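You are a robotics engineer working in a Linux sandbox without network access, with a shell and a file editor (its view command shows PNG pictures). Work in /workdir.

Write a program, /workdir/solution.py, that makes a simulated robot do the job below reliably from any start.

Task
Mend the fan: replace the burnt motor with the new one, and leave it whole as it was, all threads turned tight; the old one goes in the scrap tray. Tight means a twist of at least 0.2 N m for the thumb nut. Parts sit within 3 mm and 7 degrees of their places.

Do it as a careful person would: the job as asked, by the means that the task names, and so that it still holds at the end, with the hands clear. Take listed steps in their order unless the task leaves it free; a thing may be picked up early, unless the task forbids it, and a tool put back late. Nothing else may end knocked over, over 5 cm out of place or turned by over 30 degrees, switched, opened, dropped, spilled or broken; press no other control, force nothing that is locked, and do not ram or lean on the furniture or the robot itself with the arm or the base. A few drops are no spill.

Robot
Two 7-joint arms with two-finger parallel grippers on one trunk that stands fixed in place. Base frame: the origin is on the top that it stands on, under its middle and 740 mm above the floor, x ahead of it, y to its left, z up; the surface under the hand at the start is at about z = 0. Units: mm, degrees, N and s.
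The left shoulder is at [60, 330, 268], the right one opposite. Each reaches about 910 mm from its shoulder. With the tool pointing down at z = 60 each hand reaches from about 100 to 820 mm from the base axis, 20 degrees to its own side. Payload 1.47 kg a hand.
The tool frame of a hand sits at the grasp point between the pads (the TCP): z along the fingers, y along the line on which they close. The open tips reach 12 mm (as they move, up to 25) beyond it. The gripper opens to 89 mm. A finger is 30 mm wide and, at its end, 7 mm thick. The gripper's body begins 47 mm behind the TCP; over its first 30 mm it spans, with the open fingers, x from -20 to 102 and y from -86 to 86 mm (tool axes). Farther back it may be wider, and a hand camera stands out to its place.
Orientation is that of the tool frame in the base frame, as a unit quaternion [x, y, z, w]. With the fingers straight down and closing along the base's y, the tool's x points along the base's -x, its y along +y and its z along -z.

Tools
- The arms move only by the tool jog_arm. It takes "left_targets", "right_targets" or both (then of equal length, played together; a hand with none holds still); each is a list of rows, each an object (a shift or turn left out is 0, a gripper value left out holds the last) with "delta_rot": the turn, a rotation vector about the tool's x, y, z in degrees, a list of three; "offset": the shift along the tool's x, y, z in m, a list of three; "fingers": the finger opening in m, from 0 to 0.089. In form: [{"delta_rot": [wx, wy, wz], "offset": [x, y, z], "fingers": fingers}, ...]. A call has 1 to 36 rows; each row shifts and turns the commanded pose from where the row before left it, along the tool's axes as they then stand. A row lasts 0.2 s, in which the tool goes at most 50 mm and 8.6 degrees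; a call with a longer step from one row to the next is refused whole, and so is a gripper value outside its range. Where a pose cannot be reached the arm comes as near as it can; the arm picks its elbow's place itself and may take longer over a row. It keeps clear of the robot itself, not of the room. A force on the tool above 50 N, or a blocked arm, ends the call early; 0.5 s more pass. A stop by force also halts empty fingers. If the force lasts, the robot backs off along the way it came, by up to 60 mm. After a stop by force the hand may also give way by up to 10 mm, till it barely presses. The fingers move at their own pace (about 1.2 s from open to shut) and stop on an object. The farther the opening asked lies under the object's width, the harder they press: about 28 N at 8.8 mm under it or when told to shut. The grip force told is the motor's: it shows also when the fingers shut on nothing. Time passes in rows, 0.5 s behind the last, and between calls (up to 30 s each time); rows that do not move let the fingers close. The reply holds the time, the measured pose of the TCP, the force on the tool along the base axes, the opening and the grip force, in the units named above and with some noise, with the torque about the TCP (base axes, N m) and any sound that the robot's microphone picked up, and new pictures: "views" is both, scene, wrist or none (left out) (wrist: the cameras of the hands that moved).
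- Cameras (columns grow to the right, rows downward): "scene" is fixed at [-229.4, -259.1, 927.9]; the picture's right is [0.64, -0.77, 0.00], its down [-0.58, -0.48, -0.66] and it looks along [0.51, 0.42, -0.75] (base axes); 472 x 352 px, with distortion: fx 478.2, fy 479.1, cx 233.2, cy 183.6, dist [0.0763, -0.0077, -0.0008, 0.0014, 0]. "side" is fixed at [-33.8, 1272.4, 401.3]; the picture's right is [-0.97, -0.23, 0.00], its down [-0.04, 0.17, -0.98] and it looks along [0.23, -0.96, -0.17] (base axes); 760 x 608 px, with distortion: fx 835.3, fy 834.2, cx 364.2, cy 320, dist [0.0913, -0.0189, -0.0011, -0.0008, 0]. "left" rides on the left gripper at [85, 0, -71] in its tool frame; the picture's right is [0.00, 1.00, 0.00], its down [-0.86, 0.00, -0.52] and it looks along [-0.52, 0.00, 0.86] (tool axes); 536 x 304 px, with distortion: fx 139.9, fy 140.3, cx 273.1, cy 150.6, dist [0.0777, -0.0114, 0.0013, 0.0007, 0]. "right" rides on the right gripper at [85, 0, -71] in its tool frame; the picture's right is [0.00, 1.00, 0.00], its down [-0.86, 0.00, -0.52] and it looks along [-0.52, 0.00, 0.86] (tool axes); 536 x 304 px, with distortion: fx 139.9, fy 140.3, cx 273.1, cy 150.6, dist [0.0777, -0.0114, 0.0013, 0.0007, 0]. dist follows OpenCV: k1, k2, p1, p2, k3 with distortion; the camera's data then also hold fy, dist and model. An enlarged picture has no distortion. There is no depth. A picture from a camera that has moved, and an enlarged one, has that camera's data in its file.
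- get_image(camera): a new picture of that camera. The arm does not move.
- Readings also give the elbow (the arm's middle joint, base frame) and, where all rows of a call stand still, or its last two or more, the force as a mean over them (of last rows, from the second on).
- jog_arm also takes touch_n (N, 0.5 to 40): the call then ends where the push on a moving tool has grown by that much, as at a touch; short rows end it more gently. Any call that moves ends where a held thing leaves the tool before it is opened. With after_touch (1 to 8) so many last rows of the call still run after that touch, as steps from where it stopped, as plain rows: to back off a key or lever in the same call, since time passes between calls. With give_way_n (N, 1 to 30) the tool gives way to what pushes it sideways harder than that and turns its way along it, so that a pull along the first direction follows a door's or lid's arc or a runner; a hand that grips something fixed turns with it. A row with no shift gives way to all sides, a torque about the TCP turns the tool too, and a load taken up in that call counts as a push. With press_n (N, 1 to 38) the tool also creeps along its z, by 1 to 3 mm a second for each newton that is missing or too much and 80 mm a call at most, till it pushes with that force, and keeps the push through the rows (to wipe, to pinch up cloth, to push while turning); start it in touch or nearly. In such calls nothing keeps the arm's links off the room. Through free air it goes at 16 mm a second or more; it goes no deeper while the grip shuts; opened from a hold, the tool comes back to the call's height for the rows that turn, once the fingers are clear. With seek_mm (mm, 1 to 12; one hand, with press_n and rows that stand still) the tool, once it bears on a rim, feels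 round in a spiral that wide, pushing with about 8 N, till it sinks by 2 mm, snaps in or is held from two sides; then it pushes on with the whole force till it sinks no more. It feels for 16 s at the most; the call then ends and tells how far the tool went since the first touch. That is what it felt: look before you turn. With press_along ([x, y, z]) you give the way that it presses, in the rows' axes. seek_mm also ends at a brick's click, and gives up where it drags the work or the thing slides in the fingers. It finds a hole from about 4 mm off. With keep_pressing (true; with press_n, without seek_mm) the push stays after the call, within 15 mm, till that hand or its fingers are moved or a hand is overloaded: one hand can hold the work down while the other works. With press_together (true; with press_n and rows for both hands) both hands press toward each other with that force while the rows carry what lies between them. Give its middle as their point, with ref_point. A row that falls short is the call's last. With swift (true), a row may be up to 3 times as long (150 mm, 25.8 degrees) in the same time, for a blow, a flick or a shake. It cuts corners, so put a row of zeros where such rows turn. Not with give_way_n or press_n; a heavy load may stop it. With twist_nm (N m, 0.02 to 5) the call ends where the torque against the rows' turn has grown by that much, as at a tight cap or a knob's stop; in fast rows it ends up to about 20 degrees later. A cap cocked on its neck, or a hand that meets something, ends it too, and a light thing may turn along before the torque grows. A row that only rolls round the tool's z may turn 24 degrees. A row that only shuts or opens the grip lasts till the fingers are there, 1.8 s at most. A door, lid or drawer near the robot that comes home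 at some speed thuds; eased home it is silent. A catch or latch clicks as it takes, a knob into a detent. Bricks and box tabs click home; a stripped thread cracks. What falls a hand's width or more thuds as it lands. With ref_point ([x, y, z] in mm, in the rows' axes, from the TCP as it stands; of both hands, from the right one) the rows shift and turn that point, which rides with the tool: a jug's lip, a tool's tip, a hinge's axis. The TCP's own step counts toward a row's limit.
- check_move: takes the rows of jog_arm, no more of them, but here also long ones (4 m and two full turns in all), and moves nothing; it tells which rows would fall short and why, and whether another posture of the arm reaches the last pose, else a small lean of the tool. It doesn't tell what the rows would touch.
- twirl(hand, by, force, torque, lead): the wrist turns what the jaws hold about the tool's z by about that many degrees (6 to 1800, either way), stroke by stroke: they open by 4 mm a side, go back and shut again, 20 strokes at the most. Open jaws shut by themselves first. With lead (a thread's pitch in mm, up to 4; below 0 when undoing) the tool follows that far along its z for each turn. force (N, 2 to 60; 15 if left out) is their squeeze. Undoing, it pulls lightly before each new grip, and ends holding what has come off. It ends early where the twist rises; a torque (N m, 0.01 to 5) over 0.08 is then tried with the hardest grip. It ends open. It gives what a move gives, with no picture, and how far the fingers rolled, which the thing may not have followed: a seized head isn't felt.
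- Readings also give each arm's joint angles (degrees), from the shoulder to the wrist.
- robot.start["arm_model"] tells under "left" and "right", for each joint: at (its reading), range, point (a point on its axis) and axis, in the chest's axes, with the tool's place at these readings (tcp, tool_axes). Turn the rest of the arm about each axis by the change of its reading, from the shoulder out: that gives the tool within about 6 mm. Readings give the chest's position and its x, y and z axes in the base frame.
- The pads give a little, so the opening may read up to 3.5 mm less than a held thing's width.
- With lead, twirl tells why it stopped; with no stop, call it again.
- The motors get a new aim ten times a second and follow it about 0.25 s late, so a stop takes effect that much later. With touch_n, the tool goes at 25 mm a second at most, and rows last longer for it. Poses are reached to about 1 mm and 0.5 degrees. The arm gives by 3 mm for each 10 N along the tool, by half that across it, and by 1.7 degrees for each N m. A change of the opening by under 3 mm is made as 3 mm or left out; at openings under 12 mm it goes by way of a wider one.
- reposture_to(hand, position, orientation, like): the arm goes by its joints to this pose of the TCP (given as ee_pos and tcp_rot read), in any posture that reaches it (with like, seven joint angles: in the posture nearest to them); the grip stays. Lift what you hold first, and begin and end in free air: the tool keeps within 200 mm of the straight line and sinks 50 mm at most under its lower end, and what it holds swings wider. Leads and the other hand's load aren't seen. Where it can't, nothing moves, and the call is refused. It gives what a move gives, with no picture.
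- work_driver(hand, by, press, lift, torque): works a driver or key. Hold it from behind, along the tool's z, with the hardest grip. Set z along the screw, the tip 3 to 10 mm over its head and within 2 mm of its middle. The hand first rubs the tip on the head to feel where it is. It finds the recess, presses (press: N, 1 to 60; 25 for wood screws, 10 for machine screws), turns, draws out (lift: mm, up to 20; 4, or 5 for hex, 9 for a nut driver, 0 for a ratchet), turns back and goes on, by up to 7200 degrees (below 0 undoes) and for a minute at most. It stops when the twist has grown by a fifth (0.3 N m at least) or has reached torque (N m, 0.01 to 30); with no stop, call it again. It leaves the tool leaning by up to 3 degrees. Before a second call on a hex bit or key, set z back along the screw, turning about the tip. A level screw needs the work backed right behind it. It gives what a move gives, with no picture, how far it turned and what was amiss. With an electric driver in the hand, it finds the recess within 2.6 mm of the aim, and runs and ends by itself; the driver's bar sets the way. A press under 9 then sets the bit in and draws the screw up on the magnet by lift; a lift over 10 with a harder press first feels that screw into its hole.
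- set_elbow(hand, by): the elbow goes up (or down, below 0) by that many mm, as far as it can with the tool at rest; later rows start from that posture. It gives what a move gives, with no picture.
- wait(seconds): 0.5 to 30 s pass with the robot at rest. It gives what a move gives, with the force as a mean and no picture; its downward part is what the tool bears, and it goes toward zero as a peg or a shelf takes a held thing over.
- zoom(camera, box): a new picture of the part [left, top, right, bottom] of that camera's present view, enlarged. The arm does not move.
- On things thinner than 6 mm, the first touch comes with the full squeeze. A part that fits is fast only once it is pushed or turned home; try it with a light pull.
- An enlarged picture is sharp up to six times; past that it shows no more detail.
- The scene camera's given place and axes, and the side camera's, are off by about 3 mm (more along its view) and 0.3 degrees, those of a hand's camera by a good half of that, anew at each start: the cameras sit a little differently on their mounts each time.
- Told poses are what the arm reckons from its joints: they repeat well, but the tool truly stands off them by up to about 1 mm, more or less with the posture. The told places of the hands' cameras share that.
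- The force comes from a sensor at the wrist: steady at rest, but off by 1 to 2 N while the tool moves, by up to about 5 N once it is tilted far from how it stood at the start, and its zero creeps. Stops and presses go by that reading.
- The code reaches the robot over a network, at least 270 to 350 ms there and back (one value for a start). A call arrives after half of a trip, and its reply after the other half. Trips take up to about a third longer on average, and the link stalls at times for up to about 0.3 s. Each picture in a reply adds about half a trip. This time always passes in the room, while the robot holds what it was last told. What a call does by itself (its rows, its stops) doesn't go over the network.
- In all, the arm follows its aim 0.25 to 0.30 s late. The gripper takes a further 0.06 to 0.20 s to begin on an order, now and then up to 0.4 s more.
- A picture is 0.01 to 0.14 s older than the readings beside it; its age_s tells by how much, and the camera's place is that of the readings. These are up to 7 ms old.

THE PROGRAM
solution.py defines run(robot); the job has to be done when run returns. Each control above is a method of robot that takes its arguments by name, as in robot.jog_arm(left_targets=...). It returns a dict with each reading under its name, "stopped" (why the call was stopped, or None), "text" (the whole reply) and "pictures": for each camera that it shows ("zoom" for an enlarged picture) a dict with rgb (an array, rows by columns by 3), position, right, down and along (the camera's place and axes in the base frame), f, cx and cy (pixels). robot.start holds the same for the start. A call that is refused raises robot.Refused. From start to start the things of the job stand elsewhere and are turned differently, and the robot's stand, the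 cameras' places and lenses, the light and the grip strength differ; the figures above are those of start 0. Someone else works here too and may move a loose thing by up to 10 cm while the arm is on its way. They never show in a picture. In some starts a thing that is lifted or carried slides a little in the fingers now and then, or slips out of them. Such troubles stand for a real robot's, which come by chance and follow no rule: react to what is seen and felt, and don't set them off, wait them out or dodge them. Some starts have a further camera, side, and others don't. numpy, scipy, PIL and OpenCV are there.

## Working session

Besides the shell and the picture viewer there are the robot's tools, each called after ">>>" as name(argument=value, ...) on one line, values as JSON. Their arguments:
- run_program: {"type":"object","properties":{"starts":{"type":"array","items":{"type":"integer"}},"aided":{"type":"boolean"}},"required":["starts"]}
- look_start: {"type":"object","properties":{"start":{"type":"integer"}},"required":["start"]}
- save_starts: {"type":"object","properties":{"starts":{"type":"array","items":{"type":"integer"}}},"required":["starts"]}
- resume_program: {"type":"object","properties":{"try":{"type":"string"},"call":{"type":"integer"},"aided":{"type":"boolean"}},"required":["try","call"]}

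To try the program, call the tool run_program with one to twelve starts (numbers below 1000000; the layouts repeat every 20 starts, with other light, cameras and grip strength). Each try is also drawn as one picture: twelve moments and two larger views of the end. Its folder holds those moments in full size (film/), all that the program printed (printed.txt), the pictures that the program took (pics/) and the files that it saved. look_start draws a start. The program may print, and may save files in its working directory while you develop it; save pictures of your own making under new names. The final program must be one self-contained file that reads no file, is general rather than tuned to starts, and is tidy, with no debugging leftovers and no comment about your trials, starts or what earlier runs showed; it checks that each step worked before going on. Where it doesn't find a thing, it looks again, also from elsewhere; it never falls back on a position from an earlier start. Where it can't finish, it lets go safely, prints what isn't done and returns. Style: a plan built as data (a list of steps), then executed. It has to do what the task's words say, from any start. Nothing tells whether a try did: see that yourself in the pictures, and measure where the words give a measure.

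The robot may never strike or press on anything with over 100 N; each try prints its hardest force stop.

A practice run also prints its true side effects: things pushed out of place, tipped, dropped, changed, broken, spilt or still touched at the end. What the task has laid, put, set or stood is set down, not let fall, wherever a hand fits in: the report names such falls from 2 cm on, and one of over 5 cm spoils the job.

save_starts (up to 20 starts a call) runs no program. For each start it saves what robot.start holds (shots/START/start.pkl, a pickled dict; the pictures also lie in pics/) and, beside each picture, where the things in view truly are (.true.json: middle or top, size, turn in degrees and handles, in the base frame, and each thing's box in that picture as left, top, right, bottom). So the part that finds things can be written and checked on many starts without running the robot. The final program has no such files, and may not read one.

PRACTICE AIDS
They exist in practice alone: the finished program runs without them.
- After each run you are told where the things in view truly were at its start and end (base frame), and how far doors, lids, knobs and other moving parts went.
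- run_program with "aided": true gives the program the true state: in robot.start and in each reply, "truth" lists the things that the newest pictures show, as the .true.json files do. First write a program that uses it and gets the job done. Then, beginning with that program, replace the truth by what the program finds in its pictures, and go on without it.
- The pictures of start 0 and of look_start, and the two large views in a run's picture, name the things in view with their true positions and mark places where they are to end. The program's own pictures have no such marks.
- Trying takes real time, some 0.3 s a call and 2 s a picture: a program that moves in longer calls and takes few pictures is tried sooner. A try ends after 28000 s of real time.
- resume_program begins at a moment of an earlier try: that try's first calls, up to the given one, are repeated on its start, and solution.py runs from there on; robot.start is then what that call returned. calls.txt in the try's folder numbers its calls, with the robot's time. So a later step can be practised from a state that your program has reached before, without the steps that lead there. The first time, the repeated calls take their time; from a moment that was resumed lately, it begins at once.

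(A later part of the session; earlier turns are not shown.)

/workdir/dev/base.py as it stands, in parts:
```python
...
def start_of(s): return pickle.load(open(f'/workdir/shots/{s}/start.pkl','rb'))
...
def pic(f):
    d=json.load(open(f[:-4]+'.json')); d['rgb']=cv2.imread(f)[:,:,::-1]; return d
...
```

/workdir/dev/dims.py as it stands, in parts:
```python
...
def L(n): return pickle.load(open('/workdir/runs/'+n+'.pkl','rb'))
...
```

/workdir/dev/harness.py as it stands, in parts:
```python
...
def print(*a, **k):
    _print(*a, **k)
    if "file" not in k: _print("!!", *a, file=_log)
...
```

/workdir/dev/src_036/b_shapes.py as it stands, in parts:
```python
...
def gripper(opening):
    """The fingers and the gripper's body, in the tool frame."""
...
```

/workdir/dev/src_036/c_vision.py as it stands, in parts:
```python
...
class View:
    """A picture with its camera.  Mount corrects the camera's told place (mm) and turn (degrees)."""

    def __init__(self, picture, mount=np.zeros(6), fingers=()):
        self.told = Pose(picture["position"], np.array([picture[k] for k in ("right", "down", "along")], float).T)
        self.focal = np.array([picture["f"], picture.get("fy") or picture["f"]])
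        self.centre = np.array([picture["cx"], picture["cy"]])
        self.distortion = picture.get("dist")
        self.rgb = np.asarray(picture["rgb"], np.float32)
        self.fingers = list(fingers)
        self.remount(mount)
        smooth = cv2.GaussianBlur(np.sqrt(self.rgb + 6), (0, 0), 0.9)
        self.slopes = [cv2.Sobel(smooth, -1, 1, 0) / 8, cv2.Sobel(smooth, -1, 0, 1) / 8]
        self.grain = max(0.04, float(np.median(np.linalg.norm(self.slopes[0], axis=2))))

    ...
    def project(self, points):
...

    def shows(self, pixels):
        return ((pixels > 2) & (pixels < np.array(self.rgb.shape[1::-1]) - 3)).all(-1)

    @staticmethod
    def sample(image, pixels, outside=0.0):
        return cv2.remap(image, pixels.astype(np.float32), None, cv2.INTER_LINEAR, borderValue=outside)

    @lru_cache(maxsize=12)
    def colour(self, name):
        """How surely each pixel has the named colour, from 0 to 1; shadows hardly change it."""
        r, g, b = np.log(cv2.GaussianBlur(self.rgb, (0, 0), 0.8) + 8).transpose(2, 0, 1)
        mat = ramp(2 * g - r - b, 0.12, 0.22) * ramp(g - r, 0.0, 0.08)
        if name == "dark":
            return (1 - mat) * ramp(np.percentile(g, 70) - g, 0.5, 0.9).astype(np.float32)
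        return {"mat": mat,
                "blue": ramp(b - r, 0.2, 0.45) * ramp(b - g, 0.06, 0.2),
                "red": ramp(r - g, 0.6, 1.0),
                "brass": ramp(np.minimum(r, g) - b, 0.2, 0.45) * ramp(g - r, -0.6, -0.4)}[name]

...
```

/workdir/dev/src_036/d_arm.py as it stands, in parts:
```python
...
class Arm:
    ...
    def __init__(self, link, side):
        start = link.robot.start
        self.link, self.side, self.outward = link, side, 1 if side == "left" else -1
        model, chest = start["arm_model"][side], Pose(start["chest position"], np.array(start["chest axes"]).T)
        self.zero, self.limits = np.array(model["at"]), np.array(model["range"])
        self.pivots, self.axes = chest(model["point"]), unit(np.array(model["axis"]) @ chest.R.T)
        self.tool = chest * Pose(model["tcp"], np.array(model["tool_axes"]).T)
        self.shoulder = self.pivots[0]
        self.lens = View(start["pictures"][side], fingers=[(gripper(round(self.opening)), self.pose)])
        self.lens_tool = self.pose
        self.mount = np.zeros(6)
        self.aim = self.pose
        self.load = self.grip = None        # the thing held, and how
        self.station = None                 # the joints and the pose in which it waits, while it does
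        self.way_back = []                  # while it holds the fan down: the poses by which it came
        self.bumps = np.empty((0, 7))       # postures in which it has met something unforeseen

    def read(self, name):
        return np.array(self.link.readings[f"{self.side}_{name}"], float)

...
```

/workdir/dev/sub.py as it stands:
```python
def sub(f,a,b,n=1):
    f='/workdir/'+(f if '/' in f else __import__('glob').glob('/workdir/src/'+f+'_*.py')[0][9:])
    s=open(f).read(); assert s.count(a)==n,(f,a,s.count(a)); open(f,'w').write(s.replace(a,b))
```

```bash
cd /workdir; cat > /tmp/a.py <<'E'
exec(open('/workdir/dev/base.py').read())
for run in ('036_start28','036_start24','036_start35'):
    print(run)
    for f in sorted(glob.glob(f'/workdir/runs/{run}/pics/*.png'))[:22]:
        if 'scene' in f or 'side' in f: continue
        p=pic(f); L=np.log(cv2.GaussianBlur(p['rgb'].astype(np.float32),(0,0),0.8)+8).reshape(-1,3); gr=2*L[:,1]-L[:,0]-L[:,2]
        m=(gr>np.percentile(gr,95)-0.15)&(gr>0.1)
        print(os.path.basename(f),np.round(p['position']),'%.2f'%m.mean(),np.percentile(gr[m],[10,50,90]),np.median(L[m]-L[m][:,1:2],0))
E
python /tmp/a.py; grep -n "View(" src/*.py dev/*.py | cut -c1-170 | head -30
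```

```text
036_start28
000_left.png [275. 156. 425.] 0.35 [0.17 0.21 0.26] [-0.18  0.   -0.02]
000_right.png [ 336. -190.  379.] 0.28 [0.19 0.24 0.29] [-0.21  0.   -0.03]
008_left.png [509. 385. 450.] 0.31 [0.17 0.21 0.25] [-0.18  0.   -0.03]
010_right.png [ 508. -384.  450.] 0.28 [0.15 0.23 0.27] [-0.2   0.   -0.03]
011_zoom.png [ 508. -384.  450.] 0.66 [0.17 0.21 0.27] [-0.18  0.   -0.02]
012_zoom.png [509. 385. 450.] 0.55 [0.17 0.19 0.22] [-0.17  0.   -0.02]
013_zoom.png [509. 385. 450.] 0.74 [0.18 0.2  0.23] [-0.17  0.   -0.03]
020_zoom.png [257.  52. 300.] 0.69 [0.17 0.2  0.24] [-0.17  0.   -0.02]
021_zoom.png [257.  52. 300.] 0.69 [0.17 0.19 0.24] [-0.17  0.   -0.02]
024_zoom.png [110. -33. 300.] 0.68 [0.16 0.19 0.23] [-0.17  0.   -0.02]
025_zoom.png [110. -33. 300.] 0.68 [0.16 0.19 0.23] [-0.17  0.   -0.02]
033_zoom.png [265.  10. 301.] 0.63 [0.18 0.21 0.27] [-0.17  0.   -0.04]
034_zoom.png [265.  10. 301.] 0.61 [0.18 0.22 0.27] [-0.17  0.   -0.04]
037_zoom.png [ 94.  10. 300.] 0.62 [0.18 0.22 0.27] [-0.17  0.   -0.04]
038_zoom.png [ 94.  10. 300.] 0.60 [0.18 0.22 0.27] [-0.17  0.   -0.04]
043_zoom.png [ 265. -138.  308.] 0.51 [0.18 0.2  0.23] [-0.16  0.   -0.04]
062_zoom.png [ 95.   9. 275.] 0.53 [0.16 0.19 0.24] [-0.17  0.   -0.02]
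036_start24
000_left.png [388. 414. 384.] 0.28 [0.29 0.32 0.35] [-0.28  0.   -0.04]
000_right.png [305. -36. 386.] 0.37 [0.34 0.36 0.4 ] [-0.29  0.   -0.07]
009_left.png [508. 385. 450.] 0.30 [0.28 0.31 0.34] [-0.27  0.   -0.04]
010_right.png [ 509. -385.  451.] 0.32 [0.24 0.33 0.38] [-0.29  0.   -0.05]
011_zoom.png [ 509. -385.  451.] 0.66 [0.29 0.33 0.35] [-0.27  0.   -0.05]
012_zoom.png [508. 385. 450.] 0.62 [0.28 0.31 0.34] [-0.28  0.   -0.02]
013_zoom.png [508. 385. 450.] 0.82 [0.28 0.3  0.33] [-0.26  0.   -0.04]
020_zoom.png [267. 110. 300.] 0.61 [0.26 0.3  0.32] [-0.27  0.   -0.02]
021_zoom.png [267. 110. 300.] 0.59 [0.26 0.3  0.32] [-0.27  0.   -0.02]
024_zoom.png [ 98. 111. 299.] 0.67 [0.27 0.3  0.33] [-0.27  0.   -0.03]
025_zoom.png [ 98. 111. 299.] 0.64 [0.27 0.3  0.33] [-0.27  0.   -0.03]
033_zoom.png [266. 110. 301.] 0.61 [0.31 0.35 0.39] [-0.26  0.   -0.09]
034_zoom.png [266. 110. 301.] 0.58 [0.31 0.35 0.39] [-0.26  0.   -0.09]
037_zoom.png [ 96. 110. 301.] 0.67 [0.32 0.36 0.39] [-0.27  0.   -0.09]
038_zoom.png [ 96. 110. 301.] 0.64 [0.32 0.36 0.39] [-0.27  0.   -0.09]
043_zoom.png [241. -23. 312.] 0.55 [0.31 0.34 0.37] [-0.25  0.   -0.09]
060_zoom.png [254.  69. 275.] 0.59 [0.26 0.3  0.32] [-0.26  0.   -0.03]
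080_left.png [414. 366. 275.] 0.46 [0.27 0.31 0.34] [-0.27  0.   -0.04]
081_zoom.png [414. 366. 275.] 0.63 [0.26 0.31 0.34] [-0.27  0.   -0.04]
091_zoom.png [414. 366. 275.] 0.89 [0.26 0.3  0.33] [-0.26  0.   -0.04]
036_start35
000_left.png [310. 239. 411.] 0.32 [0.32 0.36 0.39] [-0.26  0.   -0.1 ]
000_right.png [300. -73. 403.] 0.34 [0.33 0.36 0.39] [-0.23  0.   -0.12]
007_left.png [508. 385. 449.] 0.31 [0.31 0.35 0.39] [-0.25  0.   -0.1 ]
008_right.png [ 509. -384.  451.] 0.30 [0.3  0.36 0.4 ] [-0.24  0.   -0.11]
009_zoom.png [ 509. -384.  451.] 0.63 [0.31 0.35 0.38] [-0.24  0.   -0.11]
011_zoom.png [508. 385. 449.] 0.60 [0.33 0.36 0.39] [-0.26  0.   -0.09]
012_zoom.png [508. 385. 449.] 0.74 [0.33 0.36 0.39] [-0.26  0.   -0.1 ]
018_zoom.png [265.  59. 300.] 0.59 [0.31 0.35 0.38] [-0.26  0.   -0.09]
019_zoom.png [265.  59. 300.] 0.56 [0.31 0.35 0.38] [-0.26  0.   -0.09]
022_zoom.png [ 95.  59. 300.] 0.66 [0.32 0.35 0.39] [-0.26  0.   -0.09]
024_zoom.png [ 95.  59. 300.] 0.62 [0.31 0.35 0.39] [-0.26  0.   -0.09]
030_zoom.png [265.  60. 300.] 0.58 [0.31 0.35 0.38] [-0.23  0.   -0.12]
031_zoom.png [265.  60. 300.] 0.56 [0.31 0.35 0.38] [-0.23  0.   -0.12]
034_zoom.png [ 94.  60. 300.] 0.65 [0.32 0.36 0.39] [-0.23  0.   -0.12]
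036_zoom.png [ 94.  60. 300.] 0.61 [0.31 0.36 0.39] [-0.23  0.   -0.12]
046_zoom.png [327. 146. 308.] 0.60 [0.31 0.35 0.39] [-0.26  0.   -0.09]
063_zoom.png [ 96.  60. 275.] 0.61 [0.32 0.36 0.4 ] [-0.24  0.   -0.12]
086_right.png [ 345. -479.  276.] 0.36 [0.31 0.35 0.4 ] [-0.25  0.   -0.1 ]
087_zoom.png [ 345. -479.  275.] 0.44 [0.32 0.36 0.41] [-0.27  0.   -0.1 ]
098_zoom.png [ 345. -479.  275.] 0.81 [0.32 0.37 0.41] [-0.28  0.   -0.09]
src/d_arm.py:49:        self.lens = View(start["pictures"][side], fingers=[(gripper(round(self.opening)), self.pose)])
src/d_arm.py:256:        return View(picture, self.mount, [(gripper(round(self.opening)), self.pose)])
dev/base.py:25:    v=View(pic(P[r['n']]),fingers=[(gripper(r['opening']),Pose(*r['tool']))]); v.camera=Pose(*r['camera']); v.eye=v.camera.t; v.file=P[r['n']]; return v
dev/d1.py:10:    p=L(n); v=View(p); po=upright(180.3,113.4,0,2)
dev/d1.py:16:    p=L(n); items.append((View(p),truth_pose(p,'fan guard') if p['truth'] else upright(180,-40,98),[]))
dev/d1.py:22:    try: items.append((View(p),truth_pose(p,m),[]))
dev/d3.py:18:        v=View(p,fingers=[(fingers(89),Pose(st[side+'_ee_pos'],Rotation.from_quat(st[side+'_tcp_rot']).as_matrix()))])
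dev/pm.py:37:    return View(p,fingers=[(fingers(p['width']),Pose(p['tcp'],p['R']))] if 'tcp' in p else [])
dev/sk.py:18:        v=View(R.start['pictures'][cam]); k=2 if cam=='scene' else 1.3
dev/t1.py:5:P=pics_of('021_start5'); v=View(pic(P[6])); im=cv2.resize((255*(v.rgb/255)**.6).astype(np.uint8),None,fx=3,fy=3,interpolation=cv2.INTER_CUBIC)
dev/t6.py:5:    views=[View(p) for p in P if p['box'] is None]
```

```bash
cd /workdir; cat > /tmp/e.py <<'E'
exec(open('/workdir/dev/sub.py').read())
sub('c','''    """A picture with its camera.  Mount corrects the camera's told place (mm) and turn (degrees)."""

    def __init__(self, picture, mount=np.zeros(6), fingers=()):''','''    """A picture with its camera.  Mount corrects the camera's told place (mm) and turn (degrees),
    and cast is what the camera and the light add to the logarithms of red, green and blue."""

    def __init__(self, picture, mount=np.zeros(6), fingers=(), cast=0.0):''')
sub('c','''        self.fingers = list(fingers)
''','''        self.logs = np.log(cv2.GaussianBlur(self.rgb, (0, 0), 0.8) + 8) - np.float32(cast)
        self.fingers = list(fingers)
''')
sub('c','''        r, g, b = np.log(cv2.GaussianBlur(self.rgb, (0, 0), 0.8) + 8).transpose(2, 0, 1)
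''','''        r, g, b = self.logs.transpose(2, 0, 1)
''')
sub('c','''    @lru_cache(maxsize=12)
''','''    def cast(self):
        """The colour cast of a view of the table, as it shows on the green mat."""
        pixels = self.project(np.mgrid[100:600:10, -500:500:10, 0:1].reshape(3, -1).T)
        logs = self.sample(self.logs, pixels[None])[0]
        casts = logs - logs[:, 1:2] - [-0.22, 0, -0.11]
        return np.median(np.vstack([casts[np.abs(casts.sum(1)) < 0.21], np.zeros(3)]), axis=0)

    @lru_cache(maxsize=12)
''')
sub('d','''        self.mount = np.zeros(6)
''','''        self.mount, self.cast = np.zeros(6), self.lens.cast()
''')
sub('d','''[(gripper(round(self.opening)), self.pose)])
''' if False else '''return View(picture, self.mount, [(gripper(round(self.opening)), self.pose)])''','''return View(picture, self.mount, [(gripper(round(self.opening)), self.pose)], self.cast)''')
E
python /tmp/e.py; cat > /tmp/a.py <<'E'
exec(open('/workdir/dev/base.py').read())
ss=[int(os.path.basename(d)) for d in glob.glob('/workdir/shots/*')]
C=np.array([View(start_of(s)['pictures'][side]).cast() for s in sorted(ss) for side in('left','right')])
print(C.mean(0),C.std(0),C.min(0),C.max(0),C.sum(1).min(),C.sum(1).max())
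run='/workdir/runs/036_start28'
ims=[]
for f,g in (('008_left.png','000_left.png'),('010_right.png','000_right.png')):
    c=View(pic(run+'/pics/'+g)).cast(); print(c)
    v=View(pic(run+'/pics/'+f),cast=c)
    ims.append(np.vstack([np.dstack([v.colour(k)*255 for k in ('blue','brass','red')]),np.dstack([v.colour('mat')*255]*3)]))
cv2.imwrite('/workdir/pics/m.png',np.uint8(cv2.resize(np.hstack(ims),None,fx=1.2,fy=1.2)))
E
python /tmp/a.py
```

```text
[-0.    0.    0.01] [0.04 0.   0.03] [-0.07  0.   -0.07] [0.11 0.   0.1 ] -0.04038040161132812 0.08569677352905274
[0.03 0.   0.09]
[0.01 0.   0.08]
```

View /workdir/pics/m.png

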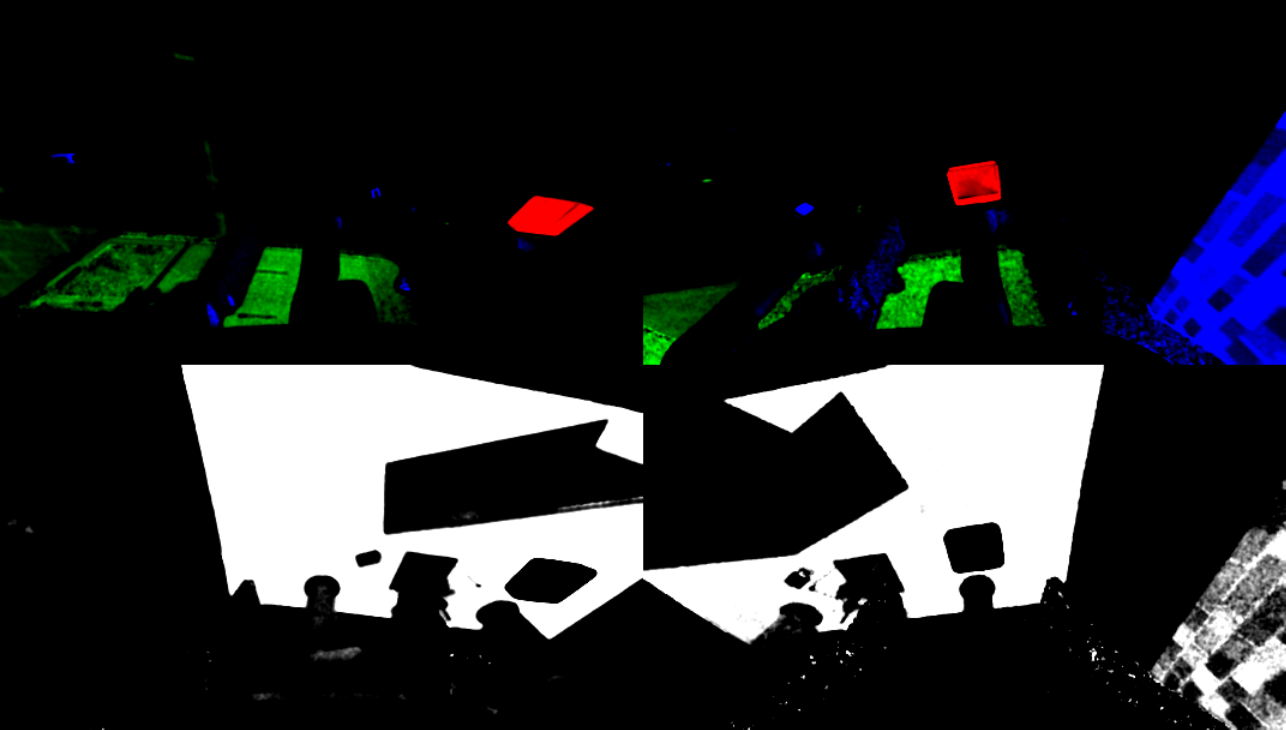

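```bash
cd /workdir; grep -n "^==\|^!!\|    grip \|hunt \|found \|TEST" runs/036_start9/log.txt | grep -v REFUSED | cut -c1-230 | sed -n 1,140p
```

```text
1:== survey ['leaflet', 'tray', 'frame', 'new motor'] call 0 real 0 cpu 1
14:== calibrate ['frame'] call 10 real 18 cpu 2
35:== take_off ['guard'] call 28 real 51 cpu 5
47:    grip guard cost 5.4 left makeshift False short 0.0 tool [181.6  62.8 136.3] y-123.0 l180.0
75:== note_yaw ['wheel'] call 68 real 175 cpu 9
85:== take_off ['wheel'] call 72 real 184 cpu 10
86:    grip wheel cost 4.8 left makeshift False short 0.0 tool [178.9  63.4 114.2] y-44.8 l180.0
107:== note_layout ['burnt motor', 'bridge', 'first nut', 'second nut'] call 94 real 230 cpu 11
126:== unscrew ['first nut'] call 97 real 236 cpu 13
127:    grip first nut cost 17.4 left makeshift False short 0.0 tool [179.1   9.2  79.9] y146.7 l180.0
208:== unscrew ['second nut'] call 179 real 595 cpu 15
209:    grip second nut cost 18.8 right makeshift False short 0.0 tool [179.9 117.3  79.9] y-93.4 l180.0
284:    TEST DROP ('second nut', 'unscrew') 40 0 0
289:!! Beginning a step again: the second nut slipped out of the fingers
293:    hunt second nut last [179.9 119.  111.5] y-0.3
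300:    found second nut astray [219.  204.   11.7] y40.0 l90.8 mid [225.3 209.3  11.6] cpu 10 TRUE [([225.0, 208.0, 12.0], 90), ([320.0, -14.0, 9.0], 0)]
301:    grip second nut cost 47.4 right makeshift True short 3.3 tool [232.4 215.2  30.6] y-140.0 l159.2
318:    hunt second nut last [320.  -77.    6.2] y135.0
326:    found second nut table [320.7 -75.6   0. ] y-157.6 mid [320.7 -75.6   8.2] cpu 10 TRUE [([319.0, -78.0, 9.0], 0), ([320.0, -14.0, 9.0], 0)]
327:== take_off ['bridge'] call 297 real 1029 cpu 38
328:    grip bridge cost 12.2 right makeshift False short 0.0 tool [180.2  65.1  69.1] y-63.2 l180.0
349:== take_off ['grommet'] call 319 real 1090 cpu 39
350:    grip grommet cost 8.3 right makeshift False short 0.0 tool [180.2  65.7  64.9] y26.9 l180.0
369:== scrap ['burnt motor'] call 340 real 1152 cpu 41
370:    grip burnt motor cost 16.8 left makeshift False short 0.0 tool [194.3  65.8  44.1] y26.9 l180.0
396:== put_in ['new motor'] call 366 real 1214 cpu 44
397:    grip new motor cost 15.0 left makeshift False short 0.0 tool [327.4 102.   36.7] y-130.6 l160.0
426:== put_in ['grommet'] call 394 real 1272 cpu 46
427:    grip grommet cost 11.4 left makeshift False short 0.0 tool [ 319.9 -139.4   26.9] y0.0 l180.0
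454:== put_in ['bridge'] call 421 real 1332 cpu 47
455:    grip bridge cost 16.9 right makeshift False short 0.0 tool [172.9 217.9  29.2] y0.0 l180.0
468:    TEST DROP ('bridge', 'put_in') 160 0 0
474:!! Beginning a step again: the bridge slipped out of the fingers
478:    hunt bridge last [173.2 217.6 159.7] y-89.7
486:    found bridge table [192.5 260.5   0. ] y-118.1 mid [192.5 260.5   6.2] cpu 2 TRUE []
487:    grip bridge cost 17.6 right makeshift False short 0.0 tool [192.5 260.5  29.2] y0.0 l180.0
516:== screw_on ['first nut'] call 478 real 1444 cpu 50
517:    grip first nut cost 20.9 right makeshift False short 0.0 tool [319.3 -13.1  27.9] y0.0 l180.0
548:!! Beginning a step again: the fingers missed the first nut
552:    hunt first nut last [179.9  13.8  51.9] y0.1
559:    found first nut astray [156.   26.9  56.8] y-12.6 l5.2 mid [156.7  26.8  65.1] cpu 11 TRUE [([319.0, -78.0, 9.0], 0), ([156.0, 25.0, 66.0], 0)]
560:    grip first nut cost 48.0 right makeshift True short 0.0 tool [155.6  27.   85.2] y167.4 l175.2
576:    hunt first nut last [320.  28.   0.] y0.0
583:    found first nut table [321.5  29.4   0. ] y-147.7 mid [321.5  29.4   8.2] cpu 10 TRUE [([319.0, -78.0, 9.0], 0), ([320.0, 27.0, 9.0], 0)]
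584:    grip first nut cost 19.5 right makeshift False short 0.0 tool [321.5  29.4  27.9] y0.0 l180.0
599:!! Beginning a step again: the frame is not where it was
620:!! Beginning a step again: the fingers missed the first nut
624:    hunt first nut last [155.8  26.1  52. ] y-8.7
631:    found first nut astray [149.7  59.8  57. ] y-94.8 l3.8 mid [149.6  59.3  65.2] cpu 12 TRUE [([319.0, -78.0, 9.0], 0), ([149.0, 58.0, 66.0], 0)]
632:    grip first nut cost 48.2 right makeshift True short 0.0 tool [149.5  58.   85.3] y-64.8 l176.2
648:    hunt first nut last [320.  28.   0.] y0.0
655:    found first nut astray [327.7  24.4   4.4] y152.6 l44.4 mid [322.6  27.1  10.2] cpu 11 TRUE [([319.0, -78.0, 9.0], 0), ([322.0, 26.0, 11.0], 45)]
656:    grip first nut cost 42.3 right makeshift True short 0.0 tool [319.4  28.7  29.4] y-27.4 l175.6
671:    hunt first nut last [320.   28.    4.8] y90.0
678:    found first nut table [319.5  27.7   0. ] y69.2 mid [319.5  27.7   8.2] cpu 12 TRUE [([319.0, -78.0, 9.0], 0), ([319.0, 26.0, 9.0], 0)]
679:    grip first nut cost 20.5 right makeshift False short 0.0 tool [319.5  27.7  27.9] y0.0 l180.0
694:!! Beginning a step again: the frame is not where it was
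710:!! Beginning a step again: the first nut does not go into its place
718:    hunt first nut last [341.  28.   0.] y45.0
725:    found first nut table [341.9  28.8   0. ] y-172.3 mid [341.9  28.8   8.2] cpu 11 TRUE [([319.0, -78.0, 9.0], 0), ([340.0, 27.0, 9.0], 0)]
726:    grip first nut cost 20.6 left makeshift False short 0.0 tool [341.9  28.8  27.9] y0.0 l180.0
756:!! Beginning a step again: the first nut does not go into its place
764:    hunt first nut last [341.  28.   0.] y90.0
771:    found first nut table [342.9  28.1   0. ] y88.5 mid [342.9  28.1   8.2] cpu 12 TRUE [([319.0, -78.0, 9.0], 0), ([343.0, 27.0, 9.0], 0)]
772:    grip first nut cost 20.3 left makeshift False short 0.0 tool [342.9  28.1  27.9] y-90.0 l180.0
798:!! Beginning a step again: the first nut does not go into its place
806:    hunt first nut last [362.  28.   0.] y45.0
813:    found first nut table [361.9  27.8   0. ] y75.6 mid [361.9  27.8   8.2] cpu 13 TRUE [([319.0, -78.0, 9.0], 0), ([362.0, 27.0, 9.0], 0)]
814:    grip first nut cost 21.9 right makeshift False short 0.0 tool [361.9  27.8  27.9] y0.0 l180.0
844:!! Giving up: the first nut does not go into its place
857:!! Not done: screw on first nut; screw on second nut; put in wheel; snap on guard; clear hands
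```

```bash
cd /workdir; sed -n 486,600p runs/036_start9/log.txt | cut -c1-240
```

```text
    found bridge table [192.5 260.5   0. ] y-118.1 mid [192.5 260.5   6.2] cpu 2 TRUE []
    grip bridge cost 17.6 right makeshift False short 0.0 tool [192.5 260.5  29.2] y0.0 l180.0
  [451] t=982 r repo  p=[192.7 260.9 204.9] y-28 l0.0 F=[-0.5 -1.   0.4] T=-0.03 w=14.0 g=0.1 j=[ 78  28  -1  84   0  69 105]  
  [452] t=984 r jog_2 [0.046] p=[192.7 260.9 204.6] y-28 l0.2 F=[-0.4 -0.9  0.3] T=-0.02 w=46.0 g=0.0 j=[ 78  28  -1  84   0  69 105]  
    fit confirm #454 bridge s=0.88 like=0.95 [192.3 258.7   0. ] y-117.9 d=[-0.2 -1.8  0. ] [0.  0.  0.2]
  [455] t=987 r jog_3  p=[192.5 258.8 125.3] y-28 l0.2 F=[ 0.1 -1.1  0.4] T=-0.02 w=46.0 g=0.0 j=[ 78  31  -1  91   0  58 105]  
    fit confirm #456 bridge s=0.86 like=0.91 [192.9 258.    0. ] y-118.0 d=[ 0.5 -0.8  0. ] [ 0.  0. -0.]
  [457] t=989 r jog_2  p=[193.4 258.8  52.4] y-28 l0.0 F=[-0.3 -0.9  0.5] T=-0.03 w=46.0 g=0.1 j=[ 78  38   0  94   0  48 105]  
  [458] t=991 r jog_6 {'touch_n': 6} p=[192.9 257.6  29.5] y-28 l0.2 F=[-0.1 -0.7  0.4] T=-0.03 w=46.0 g=0.0 j=[ 78  40   0  94   0  46 105]  
  [459] t=992 r jog_1  p=[192.8 257.5  29.3] y-28 l0.2 F=[-0.2 -0.7  0.3] T=-0.01 w=46.0 g=0.0 j=[ 78  40   0  95   0  46 105]  
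  [460] t=994 r jog_2 [0.0] p=[192.7 257.5  29.3] y-28 l0.2 F=[-0.1 -1.8  3. ] T=-0.05 w=34.1 g=27.7 j=[ 78  40   0  95   0  46 105]  
  [461] t=997 r jog_12 {'touch_n': 12} p=[192.8 257.7  74.5] y-28 l0.2 F=[-0.2 -0.9 -0.5] T=-0.03 w=34.1 g=27.9 j=[ 78  35   0  94   0  51 105]  
  [462] t=999 r jog_7  p=[193.1 257.9 204.5] y-28 l0.2 F=[ 0.  -0.9 -0.6] T=-0.03 w=34.1 g=27.9 j=[ 77  27   0  84   0  69 105]  
  [463] t=1003 r repo {'LIKE': [73, -9, 0, 130, 0, 58, -16]} p=[179.   66.8 205. ] y90 l0.0 F=[-0.3 -0.7 -0.4] T=-0.02 w=34.1 g=27.9 j=[ 69  -9   4 131   1  58 -17]  
    fit confirm #464 frame s=0.96 like=0.81 [179.9  67.7  -0. ] y0.0 d=[0.9 0.3 0. ] [-0.   0.   0.3] ERR [ 0.9  1.7 -0. ] 0.0 tilt 0
    fit check_grip #465 bridge s=0.49 like=0.10 [179.7  67.3 175.3] y-2.0 l0.6 d=[0.7 0.7 0.4] [-0.6  0.  -1.9] ERR [0.7 2.3 0.3] -2.0 tilt 180
    fit check_grip #465 bridge s=0.82 like=0.18 [179.4  65.4 165. ] y-0.8 l0.3 d=[-1.2  0.4 10.7] [-0.3  0.  -0.6] ERR [  0.4   0.4 -10. ] -0.8 tilt 180
  [467] t=1006 r jog_2  p=[179.6  69.3 140.1] y90 l0.3 F=[-0.4 -1.  -0.2] T=-0.02 w=34.1 g=28.2 j=[ 68  -3   5 136   0  47 -17]  
  [468] t=1013 r jog_33 {'touch_n': 4} p=[179.4  69.   81.5] y90 l0.1 F=[-0.4 -0.7 -0.5] T=-0.02 w=34.1 g=28.2 j=[ 68   4   6 139  -1  36 -16] stopped in row 32 (right hand): TOUCH 
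  [469] t=1014 r jog_1  p=[179.4  69.1  80.4] y90 l0.1 F=[-0.4 -0.8 -0.6] T=-0.02 w=34.1 g=27.7 j=[ 68   4   6 139  -1  36 -16]  
  [470] t=1016 r jog_1  p=[179.5  69.3  78.4] y90 l0.3 F=[-0.3 -0.6  0.2] T=-0.03 w=34.1 g=27.7 j=[ 68   5   6 139  -1  36 -16]  
  [471] t=1017 r jog_1  p=[179.5  69.4  78.3] y90 l0.3 F=[-0.9 -1.9  5.4] T=-0.04 w=34.1 g=27.6 j=[ 68   5   6 139  -1  36 -16]  
  [472] t=1018 r jog_1  p=[179.3  68.9  78.3] y90 l0.3 F=[ 0.  -0.8  2.1] T=-0.03 w=34.1 g=27.7 j=[ 68   4   6 140  -1  36 -16]  
  [473] t=1019 r jog_1  p=[179.4  69.2  78.3] y90 l0.4 F=[-0.6 -1.2  3. ] T=0.01 w=34.1 g=27.7 j=[ 68   4   6 140  -1  36 -16]  
  [474] t=1021 r jog_2 [0.046] p=[179.3  68.6  77.4] y90 l0.4 F=[-0.4 -0.8  0.1] T=-0.02 w=46.0 g=0.0 j=[ 68   4   6 140  -1  36 -16]  
  [475] t=1024 r jog_12 {'touch_n': 12} p=[179.9  68.8 122.4] y90 l0.4 F=[-0.5 -0.7  0.1] T=-0.03 w=46.0 g=0.0 j=[ 67  -1   6 137   0  44 -17]  
  [476] t=1026 r jog_5  p=[179.1  68.4 205.5] y90 l0.4 F=[-0.4 -0.7  0.3] T=-0.02 w=46.0 g=0.1 j=[ 67  -9   7 131   1  58 -18]  
    fit confirm #477 frame s=0.97 like=0.87 [180.2  67.8  -0. ] y0.0 d=[0.3 0.1 0. ] [ 0. -0. -0.] ERR [ 1.2  1.8 -0. ] 0.0 tilt 0
    fit sits #478 bridge s=0.88 like=0.20 [180.7  68.2  39.9] y0.6 d=[ 0.5  0.4 -0. ] [0.1 0.  0.6] ERR [ 1.7  1.2 -9.1] -0.4 tilt 180
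    fit sits #478 bridge s=0.89 like=0.20 [180.7  68.7  40.2] y0.7 l1.5 d=[ 0.5  0.9 -4.7] [1.4 0.3 0.7] ERR [ 1.7  1.7 -8.8] -0.3 tilt 180
== screw_on ['first nut'] call 478 real 1444 cpu 50
    grip first nut cost 20.9 right makeshift False short 0.0 tool [319.3 -13.1  27.9] y0.0 l180.0
  [479] t=1032 r repo {'LIKE': [51, -10, 0, 132, 0, 58, 81]} p=[319.6 -13.5 205.1] y-30 l0.2 F=[ 0.3 -0.9  0.1] T=-0.03 w=46.0 g=0.1 j=[ 45 -10   5 132   1  58  80]  
  [480] t=1034 r jog_2 [0.0368] p=[319.1 -12.7 205.2] y-30 l0.2 F=[-0.3 -0.7  0.2] T=-0.03 w=37.2 g=0.0 j=[ 45 -10   5 132   1  58  80]  
    fit confirm #482 first nut s=0.94 like=1.00 [320.8 -13.    0. ] y90.0 d=[1.5 0.1 0. ] [0. 0. 0.] ERR [0.8 1.  0. ] 0.0 tilt 0
  [483] t=1036 r jog_3  p=[320.3 -13.1 124.7] y-30 l0.3 F=[-0.3 -0.7  0.3] T=-0.02 w=37.2 g=0.0 j=[ 44  -3   6 138   0  44  81]  
    fit confirm #484 first nut s=0.92 like=1.00 [321.  -13.1   0. ] y90.0 d=[ 0.2 -0.1  0. ] [0. 0. 0.] ERR [1.  0.9 0. ] 0.0 tilt 0
  [485] t=1038 r jog_2  p=[320.2 -13.6  53.6] y-30 l0.2 F=[-0.4 -0.2 -0.1] T=-0.02 w=37.2 g=0.0 j=[ 44   7   6 141  -2  32  82]  
  [486] t=1040 r jog_7 {'touch_n': 6} p=[321.  -12.9  27.8] y-30 l0.2 F=[-0.2 -0.7  0.5] T=-0.02 w=37.2 g=0.0 j=[ 49  12   2 142  -1  27  81]  
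  [487] t=1041 r jog_1  p=[320.8 -12.9  27.8] y-30 l0.1 F=[-0.2 -0.7  0.4] T=-0.02 w=37.2 g=0.0 j=[ 49  12   2 142  -1  27  81]  
  [488] t=1043 r jog_2 [0.0] p=[320.8 -13.   27.8] y-30 l0.1 F=[-0.3 -0.9  0.6] T=-0.01 w=24.7 g=27.9 j=[ 49  12   2 142  -1  27  81]  
  [489] t=1047 r jog_12 {'touch_n': 12} p=[320.9 -12.8  73.6] y-30 l0.2 F=[-0.3 -0.7 -0.3] T=-0.02 w=24.7 g=27.6 j=[ 48   4   2 141   0  35  81]  
  [490] t=1049 r jog_7  p=[320.6 -12.7 205.9] y-30 l0.1 F=[-0.3 -0.8 -0.3] T=-0.02 w=24.7 g=27.6 j=[ 48 -10   3 131   0  58  80]  
  [491] t=1052 r repo  p=[180.   13.5 204.9] y60 l0.3 F=[-0.2 -0.7 -0.2] T=-0.02 w=24.7 g=27.5 j=[ 66 -19   4 140   2  59   9]  
    fit confirm #492 frame s=0.94 like=0.88 [179.8  67.8  -0. ] y0.1 d=[-0.4 -0.   0. ] [-0.   0.   0.1] ERR [ 0.8  1.8 -0. ] 0.1 tilt 0
    fit check_grip #493 first nut s=0.82 like=0.13 [181.1  13.4 176.4] y-179.9 d=[0.2 1.  0.7] [ 0.  -0.2 -0. ] ERR [ 1.1  0.4 -0.6] 0.1 tilt 0
    fit check_grip #493 first nut s=0.77 like=0.13 [182.2  15.1 178. ] y-179.9 l3.4 d=[ 2.2  1.1 -0.9] [-2.9  1.4 -0. ] ERR [2.2 2.1 1. ] 0.1 tilt 0
  [495] t=1055 r jog_3  p=[180.   13.7 105.8] y60 l0.3 F=[-0.2 -0.8 -0.1] T=-0.02 w=24.7 g=28.2 j=[ 65  -9   5 149   1  40  10]  
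  [496] t=1058 r jog_16 {'touch_n': 4} p=[179.8  13.6  93.2] y60 l0.3 F=[-0.2 -1.   0.4] T=-0.03 w=24.7 g=28.2 j=[ 65  -7   6 149   1  37  10] stopped in row 9 (right hand): TOUCH 
  [497] t=1059 r jog_1  p=[179.8  13.6  93.1] y60 l0.3 F=[-1.1 -3.3  5.3] T=-0.03 w=24.7 g=27.8 j=[ 65  -7   6 149   1  37  10]  
  [498] t=1060 r jog_1  p=[179.8  13.6  93.1] y60 l0.1 F=[-1.1 -3.3  5.3] T=-0.03 w=24.7 g=27.6 j=[ 65  -7   6 149   1  37  10]  
  [499] t=1061 r jog_1  p=[179.3  12.5  89.6] y60 l0.3 F=[-0.3 -0.8 -0.1] T=-0.02 w=24.7 g=28.2 j=[ 65  -6   6 150   1  36  10]  
  [500] t=1063 r jog_8 {'touch_n': 4} p=[179.5  12.6  85.6] y60 l0.3 F=[-0.3 -0.9  0.5] T=-0.03 w=24.7 g=27.7 j=[ 65  -6   6 150   1  36  10] stopped in row 4 (right hand): TOUCH 
  [501] t=1064 r jog_1  p=[179.5  12.7  85.6] y60 l0.3 F=[-0.7 -2.1  3.1] T=-0.03 w=24.7 g=28.1 j=[ 65  -6   6 150   1  36  10]  
  [502] t=1065 r jog_1  p=[179.5  12.7  85.5] y60 l0.3 F=[-1.6 -4.5  8. ] T=-0.03 w=24.7 g=28.4 j=[ 65  -6   6 150   1  36  10]  
  [503] t=1066 r jog_1  p=[179.5  12.6  85.5] y60 l0.3 F=[-0.4 -2.3  6.9] T=-0.01 w=24.7 g=27.5 j=[ 65  -6   6 150   1  36  10]  
  [504] t=1067 r jog_1  p=[179.5  12.6  85.6] y60 l0.3 F=[1.1 0.8 2.5] T=0.00 w=24.7 g=27.6 j=[ 65  -6   6 150   1  35  10]  
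  [505] t=1068 r jog_1  p=[179.4  12.5  85.6] y60 l0.4 F=[ 1.7  2.5 -0.1] T=0.00 w=24.7 g=27.7 j=[ 65  -6   6 150   1  35  10]  
  [506] t=1070 r jog_2 [0.0368] p=[179.3  12.   85.1] y60 l0.3 F=[-0.1 -1.   0.5] T=-0.02 w=36.4 g=0.1 j=[ 65  -6   6 150   1  36  10]  
  [507] t=1072 r jog_3  p=[180.   12.4  80.8] y60 l0.3 F=[ 1.6 -1.5  2.6] T=-0.03 w=36.4 g=0.1 j=[ 65  -5   6 150   1  35  10]  
  [508] t=1074 r jog_5  p=[179.9  12.4  80.4] y148 l0.1 F=[ 1.1 -0.9  0.6] T=-0.07 w=36.4 g=0.7 j=[ 68  -5   3 150   0  35 -78]  
  [509] t=1075 r jog_2 [0.0] p=[179.7  11.1  79.7] y148 l0.2 F=[ 1.2 -2.9  0.7] T=0.00 w=0.0 g=22.7 j=[ 68  -5   3 150   0  35 -77] stopped in row 1 (right hand): the held thing left the tool 
!! Beginning a step again: the fingers missed the first nut
  [510] t=1077 r jog_2 [0.014] p=[179.7  11.1  79.6] y148 l0.1 F=[-0.2 -0.8  0.3] T=-0.02 w=14.0 g=0.1 j=[ 68  -5   3 150   0  35 -77]  
  [511] t=1080 r jog_12 {'touch_n': 12} p=[179.5  11.2 125. ] y148 l0.2 F=[-0.2 -0.8  0. ] T=-0.03 w=14.0 g=0.1 j=[ 68 -12   3 148   1  44 -78]  
  [512] t=1082 r jog_5  p=[179.4  11.2 204.8] y148 l0.2 F=[-0.1 -0.7 -0.1] T=-0.03 w=14.0 g=0.1 j=[ 67 -20   3 140   1  59 -78]  
    hunt first nut last [179.9  13.8  51.9] y0.1
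  [513] t=1085 r repo  p=[159.8 -96.6 204.8] y180 l0.2 F=[-0.2 -0.6  0.2] T=-0.02 w=14.0 g=0.1 j=[  34  -50   28  156   22   72 -134]  
  [515] t=1092 r repo  p=[214.8 -47.2 205.1] y-60 l0.2 F=[-0.5 -0.9  0.1] T=-0.03 w=14.0 g=0.1 j=[ 47 -29  13 147   7  61 115]  
    look_round [179.9  13.8   0. ] 170 [514, 516]
  [517] t=1096 r repo  p=[159.3  30.  205.1] y30 l0.2 F=[-0.2 -0.8 -0.1] T=-0.03 w=14.0 g=0.1 j=[ 72 -17   3 138   1  59  44]  
  [519] t=1101 r repo  p=[159.5  29.5 204.9] y180 l0.2 F=[-0.3 -0.8  0.2] T=-0.02 w=14.0 g=0.1 j=[  75  -17   -1  138    0   59 -105]  
    look_round [159.9  29.8  66. ] 37 [518, 520]
    found first nut astray [156.   26.9  56.8] y-12.6 l5.2 mid [156.7  26.8  65.1] cpu 11 TRUE [([319.0, -78.0, 9.0], 0), ([156.0, 25.0, 66.0], 0)]
    grip first nut cost 48.0 right makeshift True short 0.0 tool [155.6  27.   85.2] y167.4 l175.2
  [521] t=1116 r repo  p=[155.7  27.1 205.3] y-13 l4.7 F=[-0.4 -1.   0.3] T=-0.01 w=14.0 g=0.1 j=[ 76 -18   2 139  -5  59  92]  
  [522] t=1118 r jog_2 [0.0368] p=[155.8  27.  205.2] y-13 l4.7 F=[-0.4 -1.1  0.2] T=-0.01 w=36.9 g=0.1 j=[ 76 -18   2 139  -5  59  92]  
  [524] t=1120 r jog_2  p=[155.8  26.9 130.4] y-13 l4.7 F=[ 0.  -1.2 -0.1] T=-0.01 w=36.9 g=0.0 j=[ 74 -11   3 146  -6  45  94]  
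  [525] t=1123 r jog_12 {'touch_n': 6} p=[156.   26.9  84.8] y-13 l4.7 F=[-0.5 -0.9  0.5] T=-0.01 w=36.9 g=0.0 j=[ 73  -4   3 148  -8  36  96]  
  [526] t=1124 r jog_1  p=[156.   27.1  85.1] y-13 l4.7 F=[-0.5 -0.9  0.5] T=0.00 w=36.9 g=0.1 j=[ 73  -4   3 148  -8  36  96]  
  [527] t=1126 r jog_2 [0.0] p=[155.9  26.5  85.2] y-13 l4.7 F=[-0.6 -3.5  1.3] T=0.02 w=23.9 g=28.4 j=[ 73  -4   3 148  -8  36  95]  
  [528] t=1130 r jog_12 {'touch_n': 12} p=[155.5  27.2 130.4] y-13 l4.7 F=[-0.5 -1.1 -0.2] T=-0.01 w=23.9 g=27.7 j=[ 73 -11   4 146  -6  45  94]  
  [529] t=1131 r jog_4  p=[155.6  26.8 205.1] y-13 l4.7 F=[-0.5 -1.1 -0.1] T=0.00 w=23.9 g=27.9 j=[ 77 -18   1 139  -5  59  93]  
  [530] t=1134 r repo  p=[317.3  27.8 205.4] y0 l10.0 F=[-0.9 -1.4  0. ] T=0.02 w=23.9 g=27.7 j=[ 52  -8   6 131 -10  52  63]  
  [533] t=1137 r jog_6  p=[317.1  27.5  72. ] y0 l9.9 F=[-0.7 -1.3 -0.1] T=0.02 w=23.9 g=27.7 j=[ 50   7   6 139 -18  30  72]  
  [534] t=1139 r jog_7 {'touch_n': 4} p=[317.2  27.9  40.5] y0 l9.9 F=[-0.8 -1.4 -0.1] T=0.03 w=23.9 g=27.6 j=[ 51  12   5 139 -22  25  76]  
  [535] t=1142 r jog_14 {'touch_n': 2.5} p=[317.6  27.9  27.9] y0 l9.9 F=[-0.7 -1.3  0.9] T=0.02 w=23.9 g=28.0 j=[ 51  14   4 139 -24  23  77] stopped in row 11 (right hand): TOUCH 
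  [536] t=1144 r jog_2 [0.0368] p=[317.6  27.9  27.9] y0 l9.9 F=[-0.6 -1.3  0.5] T=0.02 w=36.9 g=0.0 j=[ 51  14   4 139 -24  23  77]  
  [537] t=1147 r jog_12 {'touch_n': 12} p=[317.5  27.9  72.8] y0 l9.9 F=[-0.7 -1.2  0.2] T=0.00 w=36.9 g=0.1 j=[ 50   7   6 139 -18  30  72]  
  [538] t=1150 r jog_7  p=[317.4  27.8 205.8] y0 l10.0 F=[-0.5 -1.1  0.3] T=0.02 w=36.9 g=0.0 j=[ 50  -8   8 131  -9  52  63]  
    hunt first nut last [320.  28.   0.] y0.0
  [539] t=1152 r repo {'LIKE': [54, -4, 0, 125, 0, 59, 54]} p=[320.3  28.7 204.4] y-0 l0.3 F=[-0.5 -0.5  0.3] T=-0.02 w=36.9 g=0.1 j=[ 48  -3   5 125   0  59  54]  
  [541] t=1156 r repo {'LIKE': [54, -4, 0, 125, 0, 59, -96]} p=[319.7  27.9 204.5] y150 l0.1 F=[-0.2 -0.8  0.1] T=-0.01 w=36.9 g=0.0 j=[ 50  -4   4 125   0  58 -96]  
    look_round [320.  28.   0.] 170 [540, 542]
  [543] t=1159 r repo {'LIKE': [54, -4, 0, 125, 0, 59, -96]} p=[319.7  28.  204.5] y150 l0.1 F=[-0.3 -0.8  0.2] T=-0.02 w=36.9 g=0.0 j=[ 50  -4   4 125   0  58 -96]  
  [545] t=1164 r repo {'LIKE': [54, -4, 0, 125, 0, 59, 54]} p=[319.6  28.1 204.7] y-0 l0.1 F=[-0.4 -0.6  0.2] T=-0.01 w=36.9 g=0.1 j=[ 44  -4  10 125   1  59  54]  
    look_round [320.  28.  18.] 37 [544, 546]
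    found first nut table [321.5  29.4   0. ] y-147.7 mid [321.5  29.4   8.2] cpu 10 TRUE [([319.0, -78.0, 9.0], 0), ([320.0, 27.0, 9.0], 0)]
    grip first nut cost 19.5 right makeshift False short 0.0 tool [321.5  29.4  27.9] y0.0 l180.0
  [547] t=1176 r repo {'LIKE': [54, -3, 0, 125, 0, 59, 82]} p=[321.5  29.5 204.9] y-28 l0.1 F=[-0.3 -0.8  0.1] T=-0.02 w=36.9 g=0.0 j=[ 42  -3  12 124   1  59  81]  
    fit confirm #549 first nut s=0.89 like=1.00 [320.8  28.1   0. ] y-147.7 d=[-0.8 -1.3  0. ] [0. 0. 0.] ERR [0.8 1.1 0. ] 0.3 tilt 0
  [550] t=1178 r jog_3  p=[320.6  28.2 125.1] y-28 l0.2 F=[-0.2 -0.8  0.3] T=-0.02 w=36.9 g=0.0 j=[ 42   3  12 131  -1  46  82]  
    fit confirm #551 first nut s=0.94 like=1.00 [320.9  27.8   0. ] y-147.7 d=[ 0.1 -0.3  0. ] [0. 0. 0.] ERR [0.9 0.8 0. ] 0.3 tilt 0
  [552] t=1180 r jog_2  p=[320.6  28.7  53.9] y-28 l0.2 F=[-0.2 -0.8  0.3] T=-0.03 w=36.9 g=0.0 j=[ 42  12  11 134  -4  34  85]  
  [553] t=1183 r jog_7 {'touch_n': 6} p=[320.4  28.4  27.5] y-28 l0.1 F=[-0.2 -0.9  0.3] T=-0.02 w=36.9 g=0.0 j=[ 43  16  11 134  -6  30  86]  
  [554] t=1184 r jog_1  p=[320.6  28.5  27.8] y-28 l0.1 F=[-0.2 -1.   0.2] T=-0.02 w=36.9 g=0.1 j=[ 43  16  11 134  -6  30  86]  
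  [555] t=1186 r jog_2 [0.0] p=[320.5  28.4  27.7] y-28 l0.1 F=[-0.2 -1.   0.3] T=-0.02 w=24.4 g=27.5 j=[ 43  16  11 134  -6  30  86]  
  [556] t=1189 r jog_12 {'touch_n': 12} p=[321.   28.4  73.3] y-28 l0.1 F=[-0.3 -0.9 -0.5] T=-0.03 w=24.4 g=27.9 j=[ 42  10  12 134  -3  37  84]  
  [557] t=1192 r jog_7  p=[321.   27.9 205.4] y-28 l0.0 F=[-0.2 -0.9 -0.4] T=-0.02 w=24.4 g=28.1 j=[ 41  -4  13 125   1  59  81]  
  [558] t=1196 r repo  p=[180.4  13.5 205.6] y120 l0.1 F=[-0.1 -0.7 -0.4] T=-0.03 w=24.4 g=28.2 j=[ 65 -19   5 140   2  59 -51]  
    fit confirm #559 frame s=0.42 like=0.65 [167.1  74.8  -0. ] y-5.6 d=[-12.7   7.1   0. ] [ 0.  -0.  -5.7] ERR [ 3.1 -3.2 -0. ] 3.4 tilt 0
    search ['FRAME'] [(0.77, [164.0, 78.0], -9), (0.27, [252.0, -2.0], -3), (0.17, [62.0, 16.0], 24)]
    fit confirm #561 frame s=0.85 like=0.78 [164.   79.7   0. ] y-8.8 d=[0.2 1.9 0. ] [0.  0.  0.2] ERR [0.  1.7 0. ] 0.2 tilt 0
!! Beginning a step again: the frame is not where it was
  [562] t=1201 r repo  p=[155.8  26.1 205.3] y51 l0.1 F=[-0.1 -1.  -0.5] T=-0.02 w=24.4 g=27.9 j=[ 69 -18   6 139   2  59  22]  
```

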